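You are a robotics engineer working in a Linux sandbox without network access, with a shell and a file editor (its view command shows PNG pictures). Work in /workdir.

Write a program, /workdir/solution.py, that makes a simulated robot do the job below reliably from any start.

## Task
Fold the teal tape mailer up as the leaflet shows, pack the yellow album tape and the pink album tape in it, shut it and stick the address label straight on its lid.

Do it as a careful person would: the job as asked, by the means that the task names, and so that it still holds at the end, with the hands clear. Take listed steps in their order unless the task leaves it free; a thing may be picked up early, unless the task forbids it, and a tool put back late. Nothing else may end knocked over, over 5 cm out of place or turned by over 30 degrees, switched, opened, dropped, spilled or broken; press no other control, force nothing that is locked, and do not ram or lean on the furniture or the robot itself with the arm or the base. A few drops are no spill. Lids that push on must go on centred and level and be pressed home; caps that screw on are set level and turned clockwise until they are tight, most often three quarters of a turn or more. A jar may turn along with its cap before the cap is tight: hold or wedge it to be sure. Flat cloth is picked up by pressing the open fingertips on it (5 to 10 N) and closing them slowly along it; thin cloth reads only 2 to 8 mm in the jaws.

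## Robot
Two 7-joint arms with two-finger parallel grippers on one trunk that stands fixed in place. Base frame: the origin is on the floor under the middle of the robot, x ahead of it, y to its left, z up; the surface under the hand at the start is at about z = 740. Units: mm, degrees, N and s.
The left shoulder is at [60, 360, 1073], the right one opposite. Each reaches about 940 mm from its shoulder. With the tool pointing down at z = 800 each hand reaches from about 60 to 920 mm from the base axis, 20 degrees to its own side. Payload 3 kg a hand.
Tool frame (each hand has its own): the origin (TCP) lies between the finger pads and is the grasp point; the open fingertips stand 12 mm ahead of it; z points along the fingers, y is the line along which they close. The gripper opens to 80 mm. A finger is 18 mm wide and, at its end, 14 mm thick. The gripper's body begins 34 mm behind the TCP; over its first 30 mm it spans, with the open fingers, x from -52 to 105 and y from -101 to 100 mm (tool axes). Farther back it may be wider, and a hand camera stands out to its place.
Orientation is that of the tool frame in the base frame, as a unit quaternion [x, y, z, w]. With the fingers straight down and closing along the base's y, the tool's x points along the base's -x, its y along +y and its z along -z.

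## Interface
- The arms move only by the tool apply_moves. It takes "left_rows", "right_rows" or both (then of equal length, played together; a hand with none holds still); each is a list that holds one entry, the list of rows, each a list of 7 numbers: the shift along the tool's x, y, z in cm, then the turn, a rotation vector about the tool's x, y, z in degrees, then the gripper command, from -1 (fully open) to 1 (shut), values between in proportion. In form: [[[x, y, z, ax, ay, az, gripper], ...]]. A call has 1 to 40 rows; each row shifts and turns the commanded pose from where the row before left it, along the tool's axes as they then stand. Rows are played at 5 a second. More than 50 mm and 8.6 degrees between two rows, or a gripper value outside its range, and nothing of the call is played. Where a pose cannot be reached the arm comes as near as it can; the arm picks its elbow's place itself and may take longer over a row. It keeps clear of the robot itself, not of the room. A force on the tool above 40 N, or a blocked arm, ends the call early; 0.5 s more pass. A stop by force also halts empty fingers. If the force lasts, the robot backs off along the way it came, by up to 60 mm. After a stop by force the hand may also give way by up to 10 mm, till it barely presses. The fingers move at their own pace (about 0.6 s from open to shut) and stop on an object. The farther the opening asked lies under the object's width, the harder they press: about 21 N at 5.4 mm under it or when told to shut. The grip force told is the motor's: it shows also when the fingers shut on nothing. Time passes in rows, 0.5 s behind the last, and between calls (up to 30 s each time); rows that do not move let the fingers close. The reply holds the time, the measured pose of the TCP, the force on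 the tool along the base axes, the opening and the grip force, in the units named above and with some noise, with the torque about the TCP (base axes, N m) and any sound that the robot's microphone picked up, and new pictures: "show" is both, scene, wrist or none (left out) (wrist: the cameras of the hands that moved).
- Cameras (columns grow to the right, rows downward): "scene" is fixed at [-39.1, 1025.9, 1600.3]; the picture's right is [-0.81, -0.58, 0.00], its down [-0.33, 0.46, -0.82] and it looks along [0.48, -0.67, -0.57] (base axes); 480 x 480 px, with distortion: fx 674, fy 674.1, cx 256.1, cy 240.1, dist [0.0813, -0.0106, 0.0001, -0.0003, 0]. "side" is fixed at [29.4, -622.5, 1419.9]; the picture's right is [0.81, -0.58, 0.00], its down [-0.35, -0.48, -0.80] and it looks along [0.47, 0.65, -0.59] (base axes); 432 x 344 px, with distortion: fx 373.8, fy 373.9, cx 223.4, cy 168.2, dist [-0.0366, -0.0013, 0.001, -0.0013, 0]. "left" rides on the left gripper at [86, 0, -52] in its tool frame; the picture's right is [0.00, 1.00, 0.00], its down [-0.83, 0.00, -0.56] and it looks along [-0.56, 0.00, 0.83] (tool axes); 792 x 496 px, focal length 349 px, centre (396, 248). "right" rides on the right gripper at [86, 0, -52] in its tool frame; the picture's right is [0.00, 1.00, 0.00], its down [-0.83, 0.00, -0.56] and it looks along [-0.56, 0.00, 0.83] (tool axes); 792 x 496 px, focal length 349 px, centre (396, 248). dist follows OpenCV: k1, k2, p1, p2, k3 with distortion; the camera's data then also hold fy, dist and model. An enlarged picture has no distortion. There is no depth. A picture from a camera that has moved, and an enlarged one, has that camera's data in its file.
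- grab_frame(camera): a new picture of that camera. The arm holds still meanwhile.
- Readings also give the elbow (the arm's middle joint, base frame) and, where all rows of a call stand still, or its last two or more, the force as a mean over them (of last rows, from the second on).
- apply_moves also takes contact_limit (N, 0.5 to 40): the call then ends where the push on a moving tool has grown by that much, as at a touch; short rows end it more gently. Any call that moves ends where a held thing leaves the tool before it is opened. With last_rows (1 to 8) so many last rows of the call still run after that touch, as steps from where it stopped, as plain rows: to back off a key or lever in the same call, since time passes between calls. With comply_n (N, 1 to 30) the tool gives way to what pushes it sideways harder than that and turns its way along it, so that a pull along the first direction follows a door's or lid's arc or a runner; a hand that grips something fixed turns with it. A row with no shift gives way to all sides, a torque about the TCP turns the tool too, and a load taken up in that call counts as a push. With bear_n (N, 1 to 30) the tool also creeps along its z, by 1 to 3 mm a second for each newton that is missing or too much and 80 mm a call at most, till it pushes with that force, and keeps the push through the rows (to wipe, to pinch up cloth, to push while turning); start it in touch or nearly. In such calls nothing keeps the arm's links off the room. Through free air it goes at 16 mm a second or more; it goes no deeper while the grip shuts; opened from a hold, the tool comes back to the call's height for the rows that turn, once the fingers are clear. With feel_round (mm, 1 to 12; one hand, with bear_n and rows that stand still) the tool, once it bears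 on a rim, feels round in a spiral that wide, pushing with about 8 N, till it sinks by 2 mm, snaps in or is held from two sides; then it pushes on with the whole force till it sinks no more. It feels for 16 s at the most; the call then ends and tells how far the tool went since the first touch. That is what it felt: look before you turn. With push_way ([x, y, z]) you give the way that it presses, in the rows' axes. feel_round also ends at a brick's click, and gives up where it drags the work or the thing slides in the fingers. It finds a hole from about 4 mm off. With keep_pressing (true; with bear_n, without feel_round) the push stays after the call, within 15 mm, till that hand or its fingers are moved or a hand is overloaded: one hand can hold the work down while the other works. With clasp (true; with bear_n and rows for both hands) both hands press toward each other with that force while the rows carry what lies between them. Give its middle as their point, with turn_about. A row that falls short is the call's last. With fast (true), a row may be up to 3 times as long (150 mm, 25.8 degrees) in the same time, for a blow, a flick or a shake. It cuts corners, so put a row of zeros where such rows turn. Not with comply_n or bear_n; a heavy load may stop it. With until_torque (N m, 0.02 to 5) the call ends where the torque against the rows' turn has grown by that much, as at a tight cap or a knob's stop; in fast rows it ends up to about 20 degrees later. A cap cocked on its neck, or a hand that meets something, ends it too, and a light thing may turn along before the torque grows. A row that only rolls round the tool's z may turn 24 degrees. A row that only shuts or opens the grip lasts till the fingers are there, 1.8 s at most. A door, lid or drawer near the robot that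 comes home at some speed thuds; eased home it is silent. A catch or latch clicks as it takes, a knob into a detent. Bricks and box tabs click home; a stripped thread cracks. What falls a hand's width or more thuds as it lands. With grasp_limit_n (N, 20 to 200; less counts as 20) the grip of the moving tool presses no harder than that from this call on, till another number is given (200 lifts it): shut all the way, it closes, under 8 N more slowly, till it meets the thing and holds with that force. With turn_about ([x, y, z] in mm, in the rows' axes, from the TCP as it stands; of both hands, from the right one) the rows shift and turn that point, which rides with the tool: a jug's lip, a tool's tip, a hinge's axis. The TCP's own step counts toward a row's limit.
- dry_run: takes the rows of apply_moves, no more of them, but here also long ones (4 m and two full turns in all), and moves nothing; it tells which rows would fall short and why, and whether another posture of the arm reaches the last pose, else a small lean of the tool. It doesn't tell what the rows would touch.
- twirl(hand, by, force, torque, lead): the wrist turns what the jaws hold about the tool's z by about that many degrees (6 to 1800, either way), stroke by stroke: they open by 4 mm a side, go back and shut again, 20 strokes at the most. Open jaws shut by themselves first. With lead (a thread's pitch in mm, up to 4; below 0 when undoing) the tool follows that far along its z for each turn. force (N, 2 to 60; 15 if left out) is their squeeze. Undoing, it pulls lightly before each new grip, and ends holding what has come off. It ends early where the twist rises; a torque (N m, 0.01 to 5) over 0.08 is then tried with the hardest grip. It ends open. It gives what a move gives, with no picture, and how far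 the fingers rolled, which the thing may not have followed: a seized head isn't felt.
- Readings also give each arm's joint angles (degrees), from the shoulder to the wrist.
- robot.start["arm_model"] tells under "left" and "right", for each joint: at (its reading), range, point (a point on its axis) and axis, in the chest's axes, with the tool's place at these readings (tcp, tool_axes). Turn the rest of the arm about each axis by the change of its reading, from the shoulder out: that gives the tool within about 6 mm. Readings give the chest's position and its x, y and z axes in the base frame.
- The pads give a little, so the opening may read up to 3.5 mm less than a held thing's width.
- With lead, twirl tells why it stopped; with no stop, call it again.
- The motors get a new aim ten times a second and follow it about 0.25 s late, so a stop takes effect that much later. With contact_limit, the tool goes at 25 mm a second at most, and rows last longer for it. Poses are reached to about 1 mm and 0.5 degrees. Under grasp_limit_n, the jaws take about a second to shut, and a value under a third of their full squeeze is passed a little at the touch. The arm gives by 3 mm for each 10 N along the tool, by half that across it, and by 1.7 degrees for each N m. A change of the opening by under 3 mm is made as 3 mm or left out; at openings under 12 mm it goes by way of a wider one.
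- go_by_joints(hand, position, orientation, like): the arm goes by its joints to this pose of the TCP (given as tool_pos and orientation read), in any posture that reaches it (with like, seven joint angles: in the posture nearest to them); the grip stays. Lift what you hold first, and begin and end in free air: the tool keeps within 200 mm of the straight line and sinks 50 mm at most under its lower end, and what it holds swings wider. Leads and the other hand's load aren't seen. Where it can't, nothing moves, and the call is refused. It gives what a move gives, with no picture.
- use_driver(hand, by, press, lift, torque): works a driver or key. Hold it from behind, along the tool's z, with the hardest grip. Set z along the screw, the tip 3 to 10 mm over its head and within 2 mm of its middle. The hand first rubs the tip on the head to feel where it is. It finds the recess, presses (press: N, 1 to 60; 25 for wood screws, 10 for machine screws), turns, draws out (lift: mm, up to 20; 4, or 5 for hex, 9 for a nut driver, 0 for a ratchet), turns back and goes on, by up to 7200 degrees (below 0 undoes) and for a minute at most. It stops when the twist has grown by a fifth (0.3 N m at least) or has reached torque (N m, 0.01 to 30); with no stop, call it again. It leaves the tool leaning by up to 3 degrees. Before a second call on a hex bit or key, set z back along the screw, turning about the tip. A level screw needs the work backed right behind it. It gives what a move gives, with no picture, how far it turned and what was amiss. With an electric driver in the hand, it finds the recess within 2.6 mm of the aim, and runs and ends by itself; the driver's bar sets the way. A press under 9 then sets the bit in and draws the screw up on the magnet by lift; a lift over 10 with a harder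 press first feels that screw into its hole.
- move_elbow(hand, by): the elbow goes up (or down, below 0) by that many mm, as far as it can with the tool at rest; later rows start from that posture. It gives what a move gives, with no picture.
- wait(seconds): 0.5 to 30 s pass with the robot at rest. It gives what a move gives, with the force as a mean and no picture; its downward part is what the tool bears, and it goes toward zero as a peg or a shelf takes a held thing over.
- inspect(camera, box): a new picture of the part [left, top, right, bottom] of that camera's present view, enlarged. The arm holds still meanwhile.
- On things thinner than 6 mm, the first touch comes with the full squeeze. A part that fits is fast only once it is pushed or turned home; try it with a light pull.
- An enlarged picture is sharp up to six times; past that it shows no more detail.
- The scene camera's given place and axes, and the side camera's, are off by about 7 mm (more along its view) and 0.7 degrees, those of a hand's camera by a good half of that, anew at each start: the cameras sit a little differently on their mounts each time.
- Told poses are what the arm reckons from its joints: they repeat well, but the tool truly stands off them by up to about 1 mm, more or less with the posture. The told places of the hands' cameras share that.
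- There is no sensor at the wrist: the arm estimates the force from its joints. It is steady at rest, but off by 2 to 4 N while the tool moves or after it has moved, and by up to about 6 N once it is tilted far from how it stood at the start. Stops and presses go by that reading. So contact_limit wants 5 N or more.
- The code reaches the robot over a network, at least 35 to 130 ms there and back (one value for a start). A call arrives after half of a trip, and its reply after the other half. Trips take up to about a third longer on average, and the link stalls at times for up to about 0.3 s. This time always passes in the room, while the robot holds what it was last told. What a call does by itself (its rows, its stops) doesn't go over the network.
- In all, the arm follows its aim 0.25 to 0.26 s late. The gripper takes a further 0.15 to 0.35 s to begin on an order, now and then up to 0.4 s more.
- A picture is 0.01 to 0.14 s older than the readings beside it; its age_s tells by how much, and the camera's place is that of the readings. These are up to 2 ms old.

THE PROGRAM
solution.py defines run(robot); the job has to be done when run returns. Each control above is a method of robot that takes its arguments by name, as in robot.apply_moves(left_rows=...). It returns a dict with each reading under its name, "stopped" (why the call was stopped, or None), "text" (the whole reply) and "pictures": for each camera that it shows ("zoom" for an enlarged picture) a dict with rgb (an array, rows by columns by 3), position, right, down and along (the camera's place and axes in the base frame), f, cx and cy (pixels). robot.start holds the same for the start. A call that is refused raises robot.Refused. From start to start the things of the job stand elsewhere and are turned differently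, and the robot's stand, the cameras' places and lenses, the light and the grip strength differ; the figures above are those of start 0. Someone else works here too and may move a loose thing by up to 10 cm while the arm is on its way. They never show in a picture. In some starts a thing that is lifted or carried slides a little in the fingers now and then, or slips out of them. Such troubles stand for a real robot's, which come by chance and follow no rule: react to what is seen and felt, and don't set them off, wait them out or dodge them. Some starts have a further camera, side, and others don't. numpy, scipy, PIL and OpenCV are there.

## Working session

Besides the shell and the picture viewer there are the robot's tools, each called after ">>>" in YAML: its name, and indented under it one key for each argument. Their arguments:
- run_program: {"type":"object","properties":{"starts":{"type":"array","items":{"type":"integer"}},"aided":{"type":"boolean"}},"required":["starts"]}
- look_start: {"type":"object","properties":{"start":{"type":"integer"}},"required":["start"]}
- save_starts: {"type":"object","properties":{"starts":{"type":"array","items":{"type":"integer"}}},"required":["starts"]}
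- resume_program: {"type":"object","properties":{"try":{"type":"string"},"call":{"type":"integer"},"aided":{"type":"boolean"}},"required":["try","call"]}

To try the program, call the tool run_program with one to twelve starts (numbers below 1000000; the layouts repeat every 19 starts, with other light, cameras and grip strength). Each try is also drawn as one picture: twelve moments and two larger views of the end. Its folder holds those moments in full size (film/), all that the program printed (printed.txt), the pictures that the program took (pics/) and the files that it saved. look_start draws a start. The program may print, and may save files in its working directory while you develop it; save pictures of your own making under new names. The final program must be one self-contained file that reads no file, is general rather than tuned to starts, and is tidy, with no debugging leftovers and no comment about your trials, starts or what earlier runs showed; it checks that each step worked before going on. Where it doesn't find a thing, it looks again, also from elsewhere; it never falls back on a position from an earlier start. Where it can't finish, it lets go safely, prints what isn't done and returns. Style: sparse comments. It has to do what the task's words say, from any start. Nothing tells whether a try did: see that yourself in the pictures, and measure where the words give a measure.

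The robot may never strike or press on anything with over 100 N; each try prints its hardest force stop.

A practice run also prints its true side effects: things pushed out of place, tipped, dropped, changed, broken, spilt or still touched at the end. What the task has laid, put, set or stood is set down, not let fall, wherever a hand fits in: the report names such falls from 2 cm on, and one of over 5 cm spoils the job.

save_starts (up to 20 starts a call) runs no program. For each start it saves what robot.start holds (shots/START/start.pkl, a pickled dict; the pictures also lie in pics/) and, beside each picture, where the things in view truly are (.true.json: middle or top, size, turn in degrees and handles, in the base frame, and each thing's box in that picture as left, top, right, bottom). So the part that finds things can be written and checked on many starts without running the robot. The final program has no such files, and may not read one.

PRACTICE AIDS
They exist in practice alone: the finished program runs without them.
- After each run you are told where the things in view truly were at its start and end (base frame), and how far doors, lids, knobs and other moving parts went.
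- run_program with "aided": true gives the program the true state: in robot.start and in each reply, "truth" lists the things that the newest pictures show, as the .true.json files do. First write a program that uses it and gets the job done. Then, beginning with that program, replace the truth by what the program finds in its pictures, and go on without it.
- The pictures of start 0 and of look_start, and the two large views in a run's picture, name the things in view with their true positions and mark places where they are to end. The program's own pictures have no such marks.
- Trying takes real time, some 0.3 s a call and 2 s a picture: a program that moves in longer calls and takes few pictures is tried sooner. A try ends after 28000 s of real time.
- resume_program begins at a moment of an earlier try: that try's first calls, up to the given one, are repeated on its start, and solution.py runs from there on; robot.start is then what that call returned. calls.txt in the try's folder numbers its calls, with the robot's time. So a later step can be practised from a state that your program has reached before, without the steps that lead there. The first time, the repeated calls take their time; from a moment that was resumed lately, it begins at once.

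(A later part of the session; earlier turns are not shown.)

```bash
cd /workdir; for r in 031 041 045 050 052 053; do echo "######## $r"; awk '/^def experiment/{f=1} f' runs/${r}_*/solution.py; done; for r in 031 045; do cut -c1-190 runs/${r}_*/printed.txt; done
```

```text
######## 031
def experiment(j):
    if CK:
        stand_front(j,'left'); slide(j,'right',Frame((470,27,740),0)); page(j,'left'); return
    j.truebox(); A='left' if j.box.yaw+j.box.origin[1]/8>0 else 'right'
    x,y=j.box.origin[:2]
    raise_front(j,A); stand_front(j,A); slide(j,OTHER[A],Frame((max(375,min(x-30,470)),y*.6,740),0)); page(j,A)
######## 041
def experiment(j):
    A,B='left','right'; a,b=j.box.of(A),j.box.of(B)
    j.arms.last=j.robot.move_elbow(hand=B,by=-170)
    LIKE[6]=60
    w=tip(a.at(-20,200,200),a.tool(35,0,10)); joints(j,A,w[0],w[1]); j.tell('q0',B)
    back_ear(j,A)
    j.mark('q1')
    j.up,j.v,j.out=17,66,10
    j.go({A:[tip(a.at(-56.5,85,100),a.tool(90,0,10),24),hold(j,A,dz=45),hold(j,A,lean=-3,dz=5,speed=80),to(w=0,rest=3)]}); j.tell('pinch',A,B)
    j.go({B:[grip(16),to(rest=1),tip(b.at(-56.5,65,100),b.tool(90,0,5)),tip(b.at(-70,130,120),b.tool(0,0,20),0)],A:[to(rest=3),hold(j,A,lean=-3,dz=3)]}); j.tell('rel',A,B)
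    j.up+=4
    j.mark('q2')
    front_ear(j,B,150); back_ear(j,B)
    j.mark('q3')
    lift(j,B)
    j.snap('left')
    j.mark('q4')
######## 045
def experiment(j):
    A,B='left','right'; a,b=j.box.of(A),j.box.of(B)
    j.up,j.v,j.out=23,69,22
    j.go({A:[tip(a.at(-56.5,95,100),a.tool(90,0,22),24),hold(j,A,dz=45),hold(j,A,lean=-3,speed=80),to(w=0,rest=3)]}); j.tell('pinch',A,B)
    j.go({B:[grip(16),to(rest=1),tip(b.at(-56.5,65,100),b.tool(90,0,5)),tip(b.at(-70,130,120),b.tool(0,0,20),0)],A:[to(rest=3),hold(j,A,lean=-10,dz=-1)]}); j.tell('rel',A,B)
    j.mark('q2')
    back_ear(j,B); front_ear(j,B,150)
    j.mark('q3')
    lift(j,B)
    j.mark('q4')
    upright(j,B)
    j.snap('left')
    j.mark('q5')
    roll(j,B)
######## 050
def experiment(j):
    A,B='left','right'; a,b=j.box.of(A),j.box.of(B); M=b.tool(0)
    def t(tag):
        j.tell(tag,B); print('   ',[(x['name'][17:],x['now']) for x in j.robot.truth if 'now' in x and 'left' not in x['name'] and 'wall' in x['name']],[l for l in j.arms.last['text'].split('\n') if not l.startswith(('left','right','chest','clock'))][:3])
    j.robot.n=107
    j.arms.aim={h:j.arms.pose(h) for h in SIDE}; j.arms.gap[B]=40
    j.go({A:[hold(j,A,0,0,speed=10,rest=2)]}); t('lean0')
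    j.go({B:[tip(b.at(0,85,26),M,30,speed=80)]})
    for z in (18,14,11,8):
        j.go({B:[tip(b.at(0,85,z),M,speed=10,rest=2)]}); t(f'z{z}')
    j.go({B:[to(w=0,rest=5)]}); t('sq')
    j.go({B:[grip(40),to(rest=2),tip(b.at(0,85,90),M,speed=80)]}); t('up')
    j.mark('first')
######## 052
def experiment(j):
    A,B='left','right'; a,b=j.box.of(A),j.box.of(B)
    j.quiet='right'; anchor(j,B,40,56,25); leave(j,A)
    front_ear(j,A,155)
    j.mark('p1')
    lift(j,A,sag=6)
    j.mark('p2')
    j.go({B:[hold(j,B,0,-1,dz=-2,speed=20)]})
    roll(j,A)
    j.mark('second')
######## 053
def experiment(j):
    A,B='left','right'; a,b=j.box.of(A),j.box.of(B)
    def at(v,z,out,w=None,**k): return tip(a.at(0,v,z),a.tool(0,0,out),w,**k)
    j.go({A:[grip(26),at(79,23,0,speed=20),to(w=0,rest=3)]}); j.tell('sq',A,B)
    j.go({A:[at(81,23,0,speed=10,rest=8)]}); j.tell('wait',A,B)
    for o,v in ((3,82),(6,83),(9,84),(12,84)):
        j.go({A:[at(v,23,o,speed=10,rest=1)]}); j.tell(f'o{o}',A,B)
    j.go({A:[at(85,23,0,speed=10,rest=3)]}); j.tell('o0',A,B)
    j.mark('sheared')
    if j.arms.width(A)>12: return
    j.go({A:[grip(14),at(85,21,0,speed=30),to(w=0,rest=3),at(85,15,0,speed=10,rest=3)]}); j.tell('press',A)
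    j.go({A:[grip(20),at(85,10,0,speed=10,rest=4)]}); j.tell('home',A)
    j.go({A:[at(85,90,0,speed=80)]}); j.tell('up',A)
    j.mark('second')
W #16 t26 L(102.0,21.1,7.3) F(-3,2,19) w79.8 R(-55.3,-59.5,55.2) F(2,2,1) w2.9 box(3,-1,13) y0 t11 bw=11 fw=76
touch #17 t29 L(101.9,21.1,7.7) F(-1,-0,2) w79.9 R(-56.9,-59.8,33.3) F(1,2,1) w2.9 box(1,-1,2) y0 t0 fw=89
32.899999999999956
free #18 t32 L(61.2,139.1,149.0) F(-1,0,0) w79.9 R(-56.4,-60.1,36.3) F(1,2,-1) w2.9 box(1,-1,3) y0 t2 bw=7 fw=88
slid #19 t34 R(-56.4,-60.0,34.7) F(-1,-0,0) w2.9 box(1,-1,2) y0 t1 bw=7 fw=89
lid #20 t37 L(241.6,33.3,7.3) F(-6,2,17) w49.6 R(-56.4,-59.9,35.2) F(2,-0,1) w2.9 box(2,-1,3) y0 t1 bw=3 fw=88 lid=-2
[ck lid #20]
T10 #21 t38 R(-54.4,-60.0,54.2) F(2,0,-0) w2.9 box(3,-1,12) y0 t11 bw=11 fw=78
T25 #22 t40 R(-45.9,-60.7,82.3) F(-2,-0,-1) w2.9 box(6,-1,29) y0 t23 bw=19 fw=67 lid=4
T40 #23 t41 R(-30.9,-60.3,106.4) F(-8,-3,1) w2.9 box(14,-1,42) y0 t37 bw=31 fw=55 lid=6
T55 #24 t42 R(-12.4,-60.2,126.8) F(-5,-2,2) w2.9 box(24,-1,51) y0 t51 bw=46 fw=36 lid=5
T70 #25 t43 R(11.7,-60.4,140.0) F(-4,-3,2) w2.9 box(38,-1,57) y0 t67 bw=64 fw=15 lid=3
T85 #26 t44 R(36.4,-60.1,145.3) F(-2,-2,3) w2.9 box(52,-1,59) y0 t83 bw=82 fw=-9
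T100 #27 t45 R(63.9,-59.9,143.3) F(-2,-0,2) w2.9 box(68,-1,58) y0 t98 bw=98 fw=-29
load #28 t46 R(64.6,-59.9,142.6) F(-0,-2,10) w2.9 box(68,-1,57) y0 t99 bw=99 fw=-31
off #29 t49 R(64.4,-59.7,142.4) F(-0,-3,11) w2.9 box(68,-1,57) y0 t99 bw=99 fw=-31
T112 #30 t50 R(97.2,-59.7,138.6) F(0,-3,6) w2.9 box(80,-1,55) y0 t111 bw=111 fw=-26
T125 #31 t51 R(127.9,-59.7,126.9) F(2,-1,6) w2.9 box(92,-1,49) y0 t124 bw=123 fw=-24
T138 #32 t52 R(152.6,-59.9,108.2) F(1,-2,5) w2.9 box(99,-1,41) y0 t137 bw=136 fw=-25 row=-2
[ck over #34]
T120 #35 t59 R(113.9,-60.0,132.0) F(0,-0,0) w2.9 box(86,-1,51) y0 t119 bw=119 fw=-28
T100 #36 t61 R(65.5,-60.3,143.6) F(-1,-0,4) w2.9 box(70,-1,58) y0 t97 bw=97 fw=-26
T80 #37 t62 R(21.8,-59.8,140.8) F(-0,0,-1) w2.9 box(55,-1,59) y0 t72 bw=71 fw=-11
T60 #38 t62 R(-15.2,-60.1,128.9) F(-0,0,1) w2.9 box(28,-1,52) y0 t61 bw=66
T40 #39 t63 R(-41.5,-60.3,105.6) F(0,-1,0) w2.9 box(13,-1,39) y0 t41 bw=65 fw=27
T20 #40 t64 R(-54.1,-59.6,72.8) F(-2,-2,2) w2.9 box(5,0,22) y0 t21 bw=65 fw=59
T4 #41 t65 R(-55.6,-59.4,43.0) F(0,-1,0) w2.9 box(2,0,6) y0 t5 bw=65 fw=85
T0 #42 t66 R(-55.6,-60.1,35.5) F(1,-0,0) w2.9 box(2,-1,3) y0 t1 bw=65 fw=88
[ck turned #43]
pinch #53 t90 L(-56.9,69.6,24.7) F(2,-0,1) w2.9 R(-56.6,-59.9,35.0) F(-4,-2,0) w2.7 box(1,0,2) y1 t0 bw=74 fw=88 lbe=74
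rel #54 t95 L(-59.8,70.3,23.7) F(-0,-0,3) w2.9 R(-69.1,-129.8,120.4) F(0,-0,-1) w0.0 box(1,0,2) y0 t0 bw=73 fw=79 lbe=74
[ck q2 #54]
be #55 t98 R(60.9,-105.0,38.7) F(1,0,0) w79.9 box(1,0,2) y0 t0 bw=73 fw=79 lbe=74
be1 #56 t100 R(-4.7,-90.7,40.4) F(3,-2,-0) w60.3 box(0,-1,2) y0 t0 fw=80 lbe=74 rbe=66
beo #57 t103 R(43.7,-150.3,42.4) F(-0,-1,-0) w0.0 box(1,0,2) y0 t0 fw=79 lbe=74 rbe=30
be45 #58 t104 R(54.6,-118.9,40.4) F(1,-1,-1) w0.0 box(2,0,2) y1 t0 fw=79 lbe=74 rbe=52
be90 #59 t106 R(31.9,-99.7,44.0) F(0,-1,-0) w0.0 box(0,-1,2) y0 t0 fw=79 lbe=74 rbe=90
be140 #60 t108 R(34.1,-71.6,44.6) F(-1,-1,1) w0.0 box(1,0,2) y1 t0 bw=76 fw=79 lbe=74 rbe=134
bef #62 t112 R(0.0,-110.5,89.8) F(0,-0,-3) w0.0 box(1,0,2) y0 t0 fw=79 lbe=74 rbe=76
fe10 #64 t116 R(-63.1,-121.4,40.2) F(-1,-1,-1) w0.0 box(4,1,2) y2 t0 fw=79 lbe=74 rbe=76 rfe=14
fe45 #65 t117 R(-44.0,-121.8,40.0) F(-2,1,0) w0.0 box(6,4,2) y4 t0 fw=79 lbe=74 rbe=76 rfe=34
fe90 #66 t118 R(-21.2,-100.0,40.2) F(0,-1,0) w0.0 box(3,1,2) y2 t0 fw=79 lbe=74 rbe=76 rfe=88
fe150 #67 t119 R(-28.2,-67.0,40.3) F(0,-3,-1) w0.0 box(1,0,2) y1 t0 bw=73 fw=79 lbe=74 rbe=76 rfe=142
fef #69 t124 R(0.0,-110.6,89.6) F(0,2,-1) w0.0 box(1,0,2) y0 t0 fw=79 lbe=74 rbe=76 rfe=80
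[ck q3 #69]
tilt #70 t127 R(-90.0,-200.7,90.2) F(1,1,-0) w0.0 L(-31.9,69.7,89.5) F(-1,-0,2) w2.9 box(11,0,35) y0 t35 bw=68 fw=65 lbe=74 rfe=80
l #72 t133 R(43.4,-74.3,133.8) F(-0,-1,-1) w0.0 L(-31.4,70.5,89.7) F(1,0,4) w2.9 box(13,1,35) y1 t35 fw=64 lbe=74 rbe=111 rfe=110 riw=8 row=99 rwt=11
flat #75 t139 R(-59.4,-205.5,110.0) F(-0,-1,-2) w0.0 L(-65.3,69.0,21.6) F(-1,0,6) w2.9 box(2,-1,1) y0 t0 bw=63 fw=64 lbe=74 rfe=80 row=51
[ck q4 #75]
u90 #76 t143 L(-59.3,69.4,24.8) F(-1,-1,2) w2.9 R(66.4,-30.6,202.9) F(0,-0,-2) w0.0 box(1,0,2) y0 t0 bw=89 fw=81 lbe=74 lid=2
u103 #77 t145 L(-59.5,69.5,24.4) F(-2,-0,1) w2.9 R(21.3,-30.9,198.6) F(1,-0,-0) w0.0 box(0,0,6) y0 t5 bw=92 fw=86 lbe=74 lid=9
lean0 #78 t146 L(-57.4,69.2,24.3) F(-5,-0,0) w2.9 box(-1,-1,2) y-1 t1 bw=92 fw=90 lbe=74 lid=12 llw=-8 tuck=7
lean4 #79 t147 L(-55.5,69.8,25.5) F(-5,-0,2) w3.4 box(-2,-2,2) y-2 t1 bw=91 fw=91 lbe=74 lid=14 llw=-13 tuck=10
lean7 #80 t148 L(-53.4,69.5,25.1) F(-5,1,4) w3.8 box(-3,-4,2) y-4 t0 bw=92 fw=92 lbe=74 lid=11 llw=-21 tuck=10
held #81 t151 L(-52.6,69.5,26.4) F(-1,-3,6) w3.4 R(0.3,-201.5,149.0) F(1,-1,0) w0.0 box(2,-2,3) y-1 t1 bw=91 fw=92 lbe=78 llw=-6
held #82 t155 L(-52.4,69.7,26.4) F(-1,-2,6) w3.4 R(0.5,-201.2,149.1) F(1,-1,0) w0.0 box(2,-2,3) y-1 t1 bw=91 fw=92 lbe=78 llw=-6
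[ck q5 #83]
r90 #84 t158 R(0.3,-125.4,90.6) F(1,-1,-1) w35.8 L(-52.3,69.8,26.4) F(-0,-1,6) w3.2 box(2,-1,3) y-1 t1 fw=92 lbe=79 rbe=89 rfe=89 riw=5 row=86 rwt=5
v77 #85 t159 R(0.7,-103.1,90.6) F(0,-5,-3) w35.1 L(-52.1,70.2,26.7) F(-2,2,6) w3.4 box(2,-1,4) y-1 t2 fw=92 lbe=79 rbe=90 rfe=90 riw=12 row=90 rwt=20
v63 #86 t161 R(0.1,-88.9,79.9) F(0,-5,-1) w35.3 L(-52.1,70.3,26.3) F(-2,0,6) w3.4 box(2,-1,3) y-1 t1 fw=92 lbe=80 rbe=90 rfe=90 riw=11 row=90 rwt=49
v52 #87 t162 R(0.5,-77.4,64.9) F(2,-4,5) w35.4 L(-52.1,70.2,25.8) F(0,0,5) w3.2 box(3,0,2) y-1 t1 fw=92 lbe=80 rbe=90 rfe=90 riw=22 row=90 rwt=68
v47 #88 t163 R(0.0,-72.7,46.0) F(0,0,2) w38.6 L(-52.5,69.9,25.8) F(0,0,6) w3.6 box(3,0,2) y-1 t1 bw=91 fw=91 lbe=81 rbe=90 rfe=90 riw=57 row=90 rwt=69
v52 #89 t164 R(0.4,-75.5,38.5) F(-1,2,2) w33.0 L(-52.5,69.7,25.9) F(0,0,6) w3.5 box(3,-1,3) y0 t1 bw=91 fw=91 lbe=82 rbe=90 rfe=90 riw=72 row=90 rwt=69
v57 #90 t165 R(0.3,-77.7,33.3) F(0,1,2) w27.3 L(-52.5,69.6,25.9) F(0,0,6) w3.5 box(3,-1,3) y0 t1 bw=91 fw=91 lbe=82 rbe=90 rfe=90 riw=83 row=90 rwt=70
[ck down #90]
sq16 #91 t167 R(-0.2,-84.8,27.8) F(-1,2,1) w15.0 L(-52.5,69.6,26.0) F(0,0,6) w3.5 box(4,-1,3) y0 t1 fw=91 lbe=82 rbe=90 rfe=90 riw=105 row=90 rwt=70
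sq #93 t169 R(-0.4,-85.3,27.8) F(-1,-0,0) w9.2 L(-52.4,69.8,26.3) F(0,1,6) w3.4 box(3,0,3) y0 t1 fw=91 lbe=79 rbe=90 rfe=90 riw=111 row=90 rwt=69
[ck rolled #94]
```

```bash
cd /workdir && ls && cat main.py && cat dev.py && cat mk.py
```

```text
an22.pkl
an22.py
an22b.py
an22c.py
card.py
dev.py
e1.py
exp.py
exp_page.py
exp_s1.py
fast.py
geo.py
kin.py
lay.py
lib0.py
main.py
mk.py
mock.py
mont.py
pics
runs
s1.py
s2.py
s3.py
s4.py
s5.py
s6.py
s7.py
s8.py
shots
solution.py
start0
t1.py
t2.py
t3.py
t4.py
t5.py
t6.py
t7.py
t8.py
util.py
v
import numpy as np
import cv2
from scipy.spatial.transform import Rotation

X, Y, Z = np.eye(3)
DOWN = np.diag([-1.0, 1.0, -1.0])
SIDE = {'left': 1, 'right': -1}
OTHER = {'left': 'right', 'right': 'left'}


def vec(*v):
    return np.array(v, float)


def rot(axis, deg):
    return Rotation.from_rotvec(np.asarray(axis, float) * np.radians(deg)).as_matrix()


def sin(deg):
    return np.sin(np.radians(deg))


def cos(deg):
    return np.cos(np.radians(deg))


class Failed(Exception):
    pass


class Frame:
    """A frame on the table: u points away from the robot, v to the left (to the right if side is -1)."""

    def __init__(self, origin, yaw, side=1):
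        self.origin, self.yaw, self.side = np.array(origin, float), yaw, side
        self.axes = rot(Z, yaw) * [1, side, 1]

    def of(self, hand):
        return Frame(self.origin, self.yaw, SIDE[hand])

    def at(self, u, v, z):
        return self.origin + self.axes @ vec(u, v, z)

    def dir(self, u, v, z):
        return self.axes @ vec(u, v, z)

    def local(self, p):
        return (np.asarray(p, float) - self.origin) @ self.axes

    def tool(self, camera, back=0.0, out=0.0):
        """Fingers down with the camera turned from the front towards +v, leaning towards +u and +v."""
        lean = rot(Y, back) @ rot(X, -self.side * out)
        return rot(Z, self.yaw) @ lean @ rot(Z, -self.side * camera) @ DOWN


def to(p=None, M=None, w=None, speed=220, rest=0):
    return p, M, w, speed, rest


def tip(p, M, w=None, speed=220, rest=0):
    """Waypoint that puts the point midway between the fingertips at p."""
    return to(p - 12 * M[:, 2], M, w, speed, rest)


def across(M, way):
    """The closing direction of the jaws, signed to agree with way."""
    return M[:, 1] * np.sign(M[:, 1] @ way)


class Arms:
    def __init__(self, robot):
        self.robot, self.last = robot, robot.start
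        self.aim = {h: self.pose(h) for h in SIDE}
        self.gap = {h: float(np.clip(robot.start[h + '_width'], 0, 80)) for h in SIDE}

    def pose(self, hand):
        return (np.array(self.last[hand + '_tool_pos'], float),
                Rotation.from_quat(self.last[hand + '_orientation']).as_matrix())

    def width(self, hand):
        return self.last[hand + '_width']

    def force(self, hand):
        return np.array(self.last.get(hand + '_mean force', self.last[hand + '_force']), float)

    def rows(self, hand, way):
        (p, M), gap, rows = self.aim[hand], self.gap[hand], []
        for q, N, w, speed, rest in way:
            q, N, gap = p if q is None else q, M if N is None else N, gap if w is None else w
            turn = Rotation.from_matrix(M.T @ N).as_rotvec(degrees=True)
            n = max(1, int(np.ceil(max(np.linalg.norm(q - p) * 5 / speed, np.linalg.norm(turn) / 8.4) - 1e-6)))
            for _ in range(n):
                rows.append([*(M.T @ (q - p) / n / 10), *(turn / n), 1 - gap / 40])
                M = M @ rot(turn, 1 / n)
            rows += [[0] * 6 + [1 - gap / 40]] * rest
            p = q
        self.aim[hand], self.gap[hand] = (p, M), gap
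        return [[float(v) for v in row] for row in rows]

    def go(self, ways, **options):
        """Plays waypoints for one or both hands. Returns False if a touch ended the move early."""
        rows = {h: self.rows(h, way) for h, way in ways.items()}
        n = max(map(len, rows.values()))
        for r in rows.values():
            r += [[0.0] * 6 + r[-1][6:]] * (n - len(r))
        for i in range(0, n, 40):
            self.last = self.robot.apply_moves(**{h + '_rows': [r[i:i + 40]] for h, r in rows.items()}, **options)
            short = 'out of reach' in self.last['text']
            if self.last['stopped'] or short:
                for h in SIDE if self.last['stopped'] else rows:
                    self.aim[h] = self.pose(h)
                if short or 'contact_limit' not in options:
                    raise Failed(self.last['stopped'] or next(t for t in self.last['text'].split('\n') if 'out of reach' in t))
                return False
        return True

    def wait(self, seconds):
        self.last = self.robot.wait(seconds=seconds)


def press(f, u, v, M, w, z, depth):
    """Waypoints that set the fingertips gently on a surface at height z and press depth mm into it."""
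    return [tip(f.at(u, v, z + 9), M, w, rest=1), tip(f.at(u, v, z - 2), M, speed=14),
            tip(f.at(u, v, z - depth), M, speed=25)]


class Job:
    def __init__(self, robot):
        self.robot, self.arms = robot, Arms(robot)
        self.go = self.arms.go
        self.box = None

# ---- dev shim
import pickle, base64
class Counted:
    def __init__(s, r, n=0): s.r=r; s.n=n; s.start=r.start; s.Refused=r.Refused; s.truth=r.start.get('truth',[])
    def __getattr__(s, k):
        f=getattr(s.r,k)
        def g(**kw):
            o=f(**kw); s.n+=1
            if isinstance(o,dict) and o.get('truth'): s.truth=o['truth']
            return o
        return g
ABBR={'front wall':'fw','back wall':'bw','lid':'lid','tuck flap':'tuck'}
def _tr(self):
    o=[]
    for t in self.robot.truth:
        n=t['name'].replace('teal tape mailer','').strip()
        if 'now' in t:
            if abs(t['now'])>=1.5 and not (getattr(self,'quiet','') and n.startswith(self.quiet) and abs(t['now']-90)<2): o.append(f"{ABBR.get(n) or ''.join(w[0] for w in n.split())}={t['now']:.0f}")
        elif n=='' and self.box is not None:
            c=self.box.local(t['centre']); o.insert(0,f"box({c[0]:.0f},{c[1]:.0f},{c[2]:.0f}) y{t['yaw']+90-self.box.yaw:.0f} t{t['tilt']}")
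    return ' '.join(o[:1]+sorted(o[1:]))
def _tell(self,tag,*hands):
    a=self.arms; r=a.last; f=self.box or Frame((0,0,740),0); o=[]
    for h in hands:
        p,M=a.pose(h); q=f.local(p+M@vec(0,0,12)); F=f.axes.T@a.force(h)
        o.append(f"{h[0].upper()}({q[0]:.1f},{q[1]:.1f},{q[2]:.1f}) F({F[0]:.0f},{F[1]:.0f},{F[2]:.0f}) w{a.width(h)}")
    snd=[l for l in r['text'].split('\n') if any(k in l for k in('sound','click','thud'))]
    print(f"{tag} #{self.robot.n} t{r['clock']:.0f}",*o,_tr(self),*snd)
def _true(self,name):
    return next((t for t in self.robot.truth if t['name']==name),None)
def _truebox(self):
    t=_true(self,'teal tape mailer'); self.box=Frame((*t['centre'][:2],740),t['yaw']+90)
def _mark(self,name):
    st={k:v for k,v in self.__dict__.items() if k not in('robot','arms','go')}
    enc=lambda v:('F',v.origin,v.yaw,v.side) if isinstance(v,Frame) else v
    pickle.dump(dict(n=self.robot.n,aim=self.arms.aim,gap=self.arms.gap,st={k:enc(v) for k,v in st.items()}),open(f'ck_{name}.pkl','wb'))
    print(f'[ck {name} #{self.robot.n}]')
def _snap(self,*cams):
    for c in cams: self.robot.grab_frame(camera=c)
def _zoom(self,cam,centre=None,size=300):
    c=self.robot.start['pictures'].get(cam) or self.cams[cam]; P=self.box.at(*(centre or (0,0,50)))
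    d=P-np.array(c['position']); z=d@np.array(c['along']); x=c['cx']+c['f']*(d@np.array(c['right']))/z; y=c['cy']+c['f']*(d@np.array(c['down']))/z
    r=size/2*c['f']/z; W,H=c['size'] if 'size' in c else c['rgb'].shape[1::-1]
    self.robot.inspect(camera=cam,box=[int(max(0,x-r)),int(max(0,y-r)),int(min(W,x+r)),int(min(H,y+r))])
Job.tell=_tell; Job.true=_true; Job.truebox=_truebox; Job.mark=_mark; Job.snap=_snap; Job.zoom=_zoom
def begin(robot):
    ck=pickle.loads(base64.b64decode(CK)) if CK else None
    robot.start.setdefault('pictures',{})
    j=Job(Counted(robot,ck['n'] if ck else 0))
    if ck:
        j.arms.aim,j.arms.gap=ck['aim'],ck['gap']
        for k,v in ck['st'].items(): setattr(j,k,Frame(*v[1:]) if isinstance(v,tuple) and len(v)==4 and isinstance(v[0],str) and v[0]=='F' else v)
    else:
        j.cams={k:{**{q:c[q] for q in('position','right','down','along','f','cx','cy')},'size':c['rgb'].shape[1::-1]} for k,c in robot.start['pictures'].items() if k in('scene','side')}
    return j
def run(robot):
    j=begin(robot)
    try: experiment(j)
    except Failed as e:
        print('FAILED',e); j.tell('fail','left','right')
import sys,base64,glob,pickle
ck=''
if len(sys.argv)>2:
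    d=glob.glob(f'runs/{int(sys.argv[1]):03d}_*')[0]; raw=open(f'{d}/ck_{sys.argv[2]}.pkl','rb').read(); ck=base64.b64encode(raw).decode()
    print('resume',d[5:],pickle.loads(raw)['n'])
open('solution.py','w').write(open('main.py').read()+open('dev.py').read()+f'CK={ck!r}\n'+open('exp.py').read())
compile(open('solution.py').read(),'s','exec')
```

```bash
cd /workdir && cat s1.py s2.py 2>/dev/null | head -400
```

```text
def raise_front(j,A):
    B=OTHER[A]; a,b=j.box.of(A),j.box.of(B)
    MA,MB=a.tool(0,back=30),b.tool(90)
    j.go({A:[tip(a.at(100,22,40),MA,80)]+press(a,100,22,MA,80,7.3,8),B:[tip(b.at(-140,25,120),b.tool(60),0),tip(b.at(-140,25,30),MB)]})
    j.tell('hold',A)
    j.go({B:press(b,-138,25,MB,0,0,1)+[tip(b.at(-128,25,-0.5),MB,speed=12)]}); j.tell('push',B)
    def edge(t,r,v): return b.at(56.5-r*cos(t),v,r*sin(t))
    for t,s,l in ((3,12,0),(10,40,0),(20,60,-6),(30,60,-12)):
        M=b.tool(90,l)
        j.go({B:[tip(edge(t,170.5-t/20,25)-14*across(M,b.dir(1,0,0)),M,speed=s)]}); j.tell(f'a{t}',B)
    j.arms.wait(2)
    def pad(p,lean,w,d=0,**k):
        M=b.tool(90,lean); return tip(p+across(M,b.dir(1,0,0))*w/2+d*M[:,2],M,w,**k)
    j.go({B:[tip(b.at(-140,25,60),b.tool(90,-12),speed=100),pad(b.at(-132,60,45),-15,44),pad(b.at(-130,60,7),-15,44,speed=80)]}); j.tell('hop',B)
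    j.mark('hop')
    j.go({B:[pad(b.at(-114,60,7),-15,44,speed=30)]}); j.tell('under',B)
    for t,l in ((12,-18),(22,-24),(32,-30),(40,-35)):
        j.go({B:[pad(edge(t,172,60),l,44,10,speed=60)]}); j.tell(f's{t}',B)
    j.go({B:[pad(edge(40,172,60),-35,40,24,speed=40),pad(edge(40,172,60),-35,20,24),pad(edge(40,171,60),-35,0,24,speed=15,rest=3)]}); j.tell('pinch',A,B)
    j.zoom('side',size=450)
    j.mark('pinch')



def wall(b,t,lean,w=None,up=38,low=0,v=60,out=0,**k):
    M=b.tool(90,lean,out); r=113-low; return tip(b.at(56.5-r*cos(t),v,1.4+r*sin(t))+up*b.dir(sin(lean),0,cos(lean)),M,w,**k)
def grip(w): return to(w=w)
def stand_front(j,A):
    B=OTHER[A]; a,b=j.box.of(A),j.box.of(B)
    j.go({B:[wall(b,t,l,up=40,speed=80) for t,l in ((22,-25),(12,-12),(6,0))]}); j.tell('W',A,B)
    j.go({B:[wall(b,0,0,up=25,speed=12)]},contact_limit=6); j.tell('touch',A,B)
    p,M=j.arms.pose(B); j.up=b.local(p)[2]-12-1.4+1 if 'MOCK' not in globals() else 38; print(j.up)
    MA=a.tool(0,30)
    j.go({A:[tip(a.at(105,22,40),MA),tip(a.at(60,140,150),a.tool(30))],B:[wall(b,0,0,up=j.up+2)]}); j.tell('free',A,B)
def slide(j,B,goal):
    j.box=goal
    j.go({B:[wall(goal.of(B),0,0,up=j.up+2,speed=90),wall(goal.of(B),0,0,up=j.up)]}); j.tell('slid',B)
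def page(j,A):
    B=OTHER[A]; a,b=j.box.of(A),j.box.of(B); MA=a.tool(20,15); up=j.up
    j.go({A:[tip(a.at(150,60,120),MA,50),tip(a.at(240,35,50),MA)]+press(a,240,35,MA,50,7.3,7)}); j.tell('lid',A,B)
    j.mark('lid')
    for t,l in ((10,0),(25,0),(40,0),(55,-5),(70,-10),(85,-18),(100,-22)):
        j.go({B:[wall(b,t,l,up=up,speed=90)]}); j.tell(f'T{t}',B)
    j.go({B:[wall(b,100,-22,up=up,low=5,speed=20)]}); j.tell('load',B)
    j.go({A:[tip(a.at(245,45,40),MA),tip(a.at(215,110,170),MA),tip(a.at(50,280,280),a.tool(45))]}); j.tell('off',B)
    for t,l in ((112,-5),(125,10),(138,22)):
        j.go({B:[wall(b,t-7,l-8,up=up,low=4,speed=90),wall(b,t,l,up=up,low=3,speed=90)]}); j.tell(f'T{t}',B)
    j.arms.wait(5); j.zoom('side',size=450)
    j.mark('over')
    for t,l,lo in ((120,0,0),(100,-20,0),(80,-30,0),(60,-30,0),(40,-22,0),(20,-10,0),(4,0,0)):
        j.go({B:[wall(b,t,l,up=up,low=lo,speed=120)]}); j.tell(f'T{t}',B)
    j.go({B:[wall(b,0,0,up=up,speed=15)]}); j.tell('T0',B)
    j.zoom('side',size=450)
    j.mark('turned')
def poke(p,n,M,w=0,**k):
    """fingertips of the shut hand touching the plane through p from behind, n = way of the push"""
    reach=9*abs(M[:,0]@n)+(14+w/2)*abs(M[:,1]@n)
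    return tip(p-n*reach,M,w,**k)
def ear(a,s,e,M,r=30,z=38,wall=90,**k):
    up=a.dir(-s*cos(wall),0,sin(wall)); inn=a.dir(s*sin(wall),0,cos(wall)); v=a.dir(0,1,0)
    d=v*cos(e)+inn*sin(e); n=inn*cos(e)-v*sin(e)
    return poke(a.at(-s*56.5,84,1.4)+up*z+d*r-1.4*n,n,M,**k)
def ears(j,A):
    B=OTHER[A]; a,b=j.box.of(A),j.box.of(B)
    M=a.tool(0,0,20)
    for h in SIDE:
        j.arms.last=j.robot.move_elbow(hand=h,by=-170); print(h,j.arms.last[h+'_joint angles'],j.arms.last.get(h+'_elbow'))
    j.go({B:[grip(12),wall(b,0,0,up=j.up+3,out=20),to(w=0,rest=3)]}); j.up+=3
    j.go({A:[tip(a.at(-85,130,130),M,0),tip(a.at(-80,115,40),M)]}); j.tell('fe',A,B)
    for e in (10,45,90,135):
        j.go({A:[ear(a,1,e,M,speed=70)]}); j.tell(f'fe{e}',A,B)
    j.arms.wait(2); j.zoom('scene',size=400)
    M1=a.tool(45,-30,15)
    j.go({A:[tip(a.at(-15,85,45),M),tip(a.at(0,130,70),M),tip(a.at(50,165,50),M1),tip(a.at(100,160,36),M1),tip(a.at(96,128,36),M1,speed=100)]}); j.tell('be',A,B)
    j.zoom('scene',size=400)
    j.mark('be')
    for e,wl,M in ((5,72,a.tool(45,-22,18)),(40,80,a.tool(40,-15,20)),(90,85,a.tool(15,-12,20)),(135,80,a.tool(0,-10,20))):
        j.go({A:[ear(a,-1,e,M,wall=wl,speed=70)]}); j.tell(f'be{e}',A,B)
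    j.arms.wait(2); j.zoom('scene',size=400)
    j.go({A:[tip(a.at(10,85,45),M),tip(a.at(0,130,70),M),tip(a.at(0,175,50),a.tool(0))],B:[wall(b,0,-25,up=j.up,out=20,speed=30)]}); j.tell('ears',A,B)
    j.zoom('scene',size=400)
    print([(j.arms.last[h+'_joint angles'],j.arms.last.get(h+'_elbow')) for h in SIDE])
    j.mark('ears')
LIKE=[-35,69,72,132,-85,63,40]
def joints(j,h,p,M):
    a=j.arms; a.last=j.robot.go_by_joints(hand=h,position=[float(x) for x in p],orientation=[float(x) for x in Rotation.from_matrix(M).as_quat()],like=LIKE)
    a.aim[h]=(p,M); print(h,a.last[h+'_joint angles'])
def finger(a,p,M,w,which,**k):
    """which=+1: pad of the outer finger at p; -1: pad of the inner finger at p"""
    return tip(p-which*w/2*across(M,a.dir(0,1,0)),M,w,**k)
def lift(j,A,dv=0):
    B=OTHER[A]; a,b=j.box.of(A),j.box.of(B); M=a.tool(0,0,4); w=70
    def edge(t,r): return a.at(0,88+dv+r*cos(t),r*sin(t))
    j.go({A:[finger(a,a.at(0,223,30),M,w,1),finger(a,a.at(0,223,9),M,w,1,rest=1),finger(a,a.at(0,223,-0.5),M,w,1,speed=14),finger(a,edge(0,125)-.5*Z,M,w,1,speed=14)],
          B:[wall(b,0,-25,up=j.up-3,out=20,speed=30)]}); j.tell('push',A,B)
    for t,s,r in ((4,12,124.5),(12,30,124),(25,60,123),(40,60,122),(55,60,120)):
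        j.go({A:[finger(a,edge(t,r),M,w,1,speed=s)]}); j.tell(f'l{t}',A,B)
    j.zoom('scene',size=400)
    j.mark('lifted')
def tilted(a,t,u,v,n): return a.at(56.5+(u-56.5)*cos(t)+n*sin(t),v,1.4+(56.5-u)*sin(t)+n*cos(t))
def lift(j,A,t=35):
    B=OTHER[A]; a,b=j.box.of(A),j.box.of(B)
    def peg(th,out,d=18,r=112,**k):
        M=a.tool(10,-25,out); P=tilted(a,t,-52,88+r*cos(th),r*sin(th)); n=tilted(a,t,0,-sin(th),cos(th))-tilted(a,t,0,0,0)
        n-=M[:,2]*(n@M[:,2]); n/=np.linalg.norm(n)
        return poke(P+d*M[:,2]-2*n,n,M,**k)
    M=a.tool(10,-25,0)
    j.go({A:[tip(a.at(-90,200,90),M,0)],B:[wall(b,tt,tt-25,up=j.up,out=20,speed=70) for tt in (t/2,t)]}); j.tell('tilt',A,B)
    j.go({A:[peg(-5,0,-15),peg(-4,0,speed=80)]}); j.tell('under',A,B)
    for th,o in ((10,0),(25,5),(45,15),(65,20),(80,20),(92,20),(102,20)):
        j.go({A:[peg(th,o,speed=70)]}); j.tell(f'l{th}',A,B)
    j.zoom('scene',size=450)
    j.go({A:[peg(70,20),peg(45,15),peg(40,15,-20)]}); j.tell('rel',A,B)
    j.go({A:[tip(a.at(-60,205,110),a.tool(0,0,10))],B:[wall(b,tt,tt-25,up=j.up-3*(tt==0),out=20,speed=70) for tt in (t/2,3,0)]}); j.tell('flat',A,B)
    j.mark('lifted')
def roll(j,A):
    B=OTHER[A]; a,b=j.box.of(A),j.box.of(B)
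    def inner(v,z,w,out,**k):
        M=a.tool(0,0,out); return tip(a.at(0,v,z)+(w/2+7)*across(M,a.dir(0,1,0)),M,w,**k)
    j.go({A:[inner(205,100,0,10),inner(195,68,0,10),inner(160,88,0,10,speed=100)]}); j.tell('r60',A,B)
    j.go({A:[inner(125,96,0,10,speed=80)]}); j.tell('r78',A,B)
    j.go({A:[inner(100,96,36,10,speed=60)]}); j.tell('r90',A,B)
    j.go({B:[wall(b,0,0,up=j.up-3,out=20,speed=40)]}); j.tell('up',A,B)
    j.mark('r90')
    for v,z,w,o in ((77,96,36,10),(63,85,36,10),(52,68,36,8),(47,47,39,4),(57,33,27,0)):
        j.go({A:[inner(v,z,w,o,speed=60)]}); j.tell(f'v{v}',A,B)
    j.zoom('scene',size=400)
    j.mark('down')
    M=a.tool(0)
    j.go({A:[tip(a.at(0,84.7,28),M,16,speed=30),to(w=0,rest=4)]}); j.tell('sq',A,B)
    j.zoom("scene",size=400)
    j.mark('rolled')
def upright(j,A):
    B=OTHER[A]; a=j.box.of(A); M=a.tool(0,-5,10)
    def on(t,dz,**k): return tip(a.at(56.5+50*cos(t)-43*sin(t)-6,95,1.4+50*sin(t)+43*cos(t)+dz),M,0,**k)
    j.go({A:[tip(a.at(-10,150,130),M),tip(a.at(30,100,100),M),on(63,8),on(63,-1,speed=40),on(75,-1,speed=40)]}); j.tell('b75',A,B)
    j.go({A:[on(90,0,speed=40)]}); j.tell('b90',A,B)
    j.go({A:[on(90,30),tip(a.at(0,150,130),M)]}); j.tell('bfree',A,B)
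```

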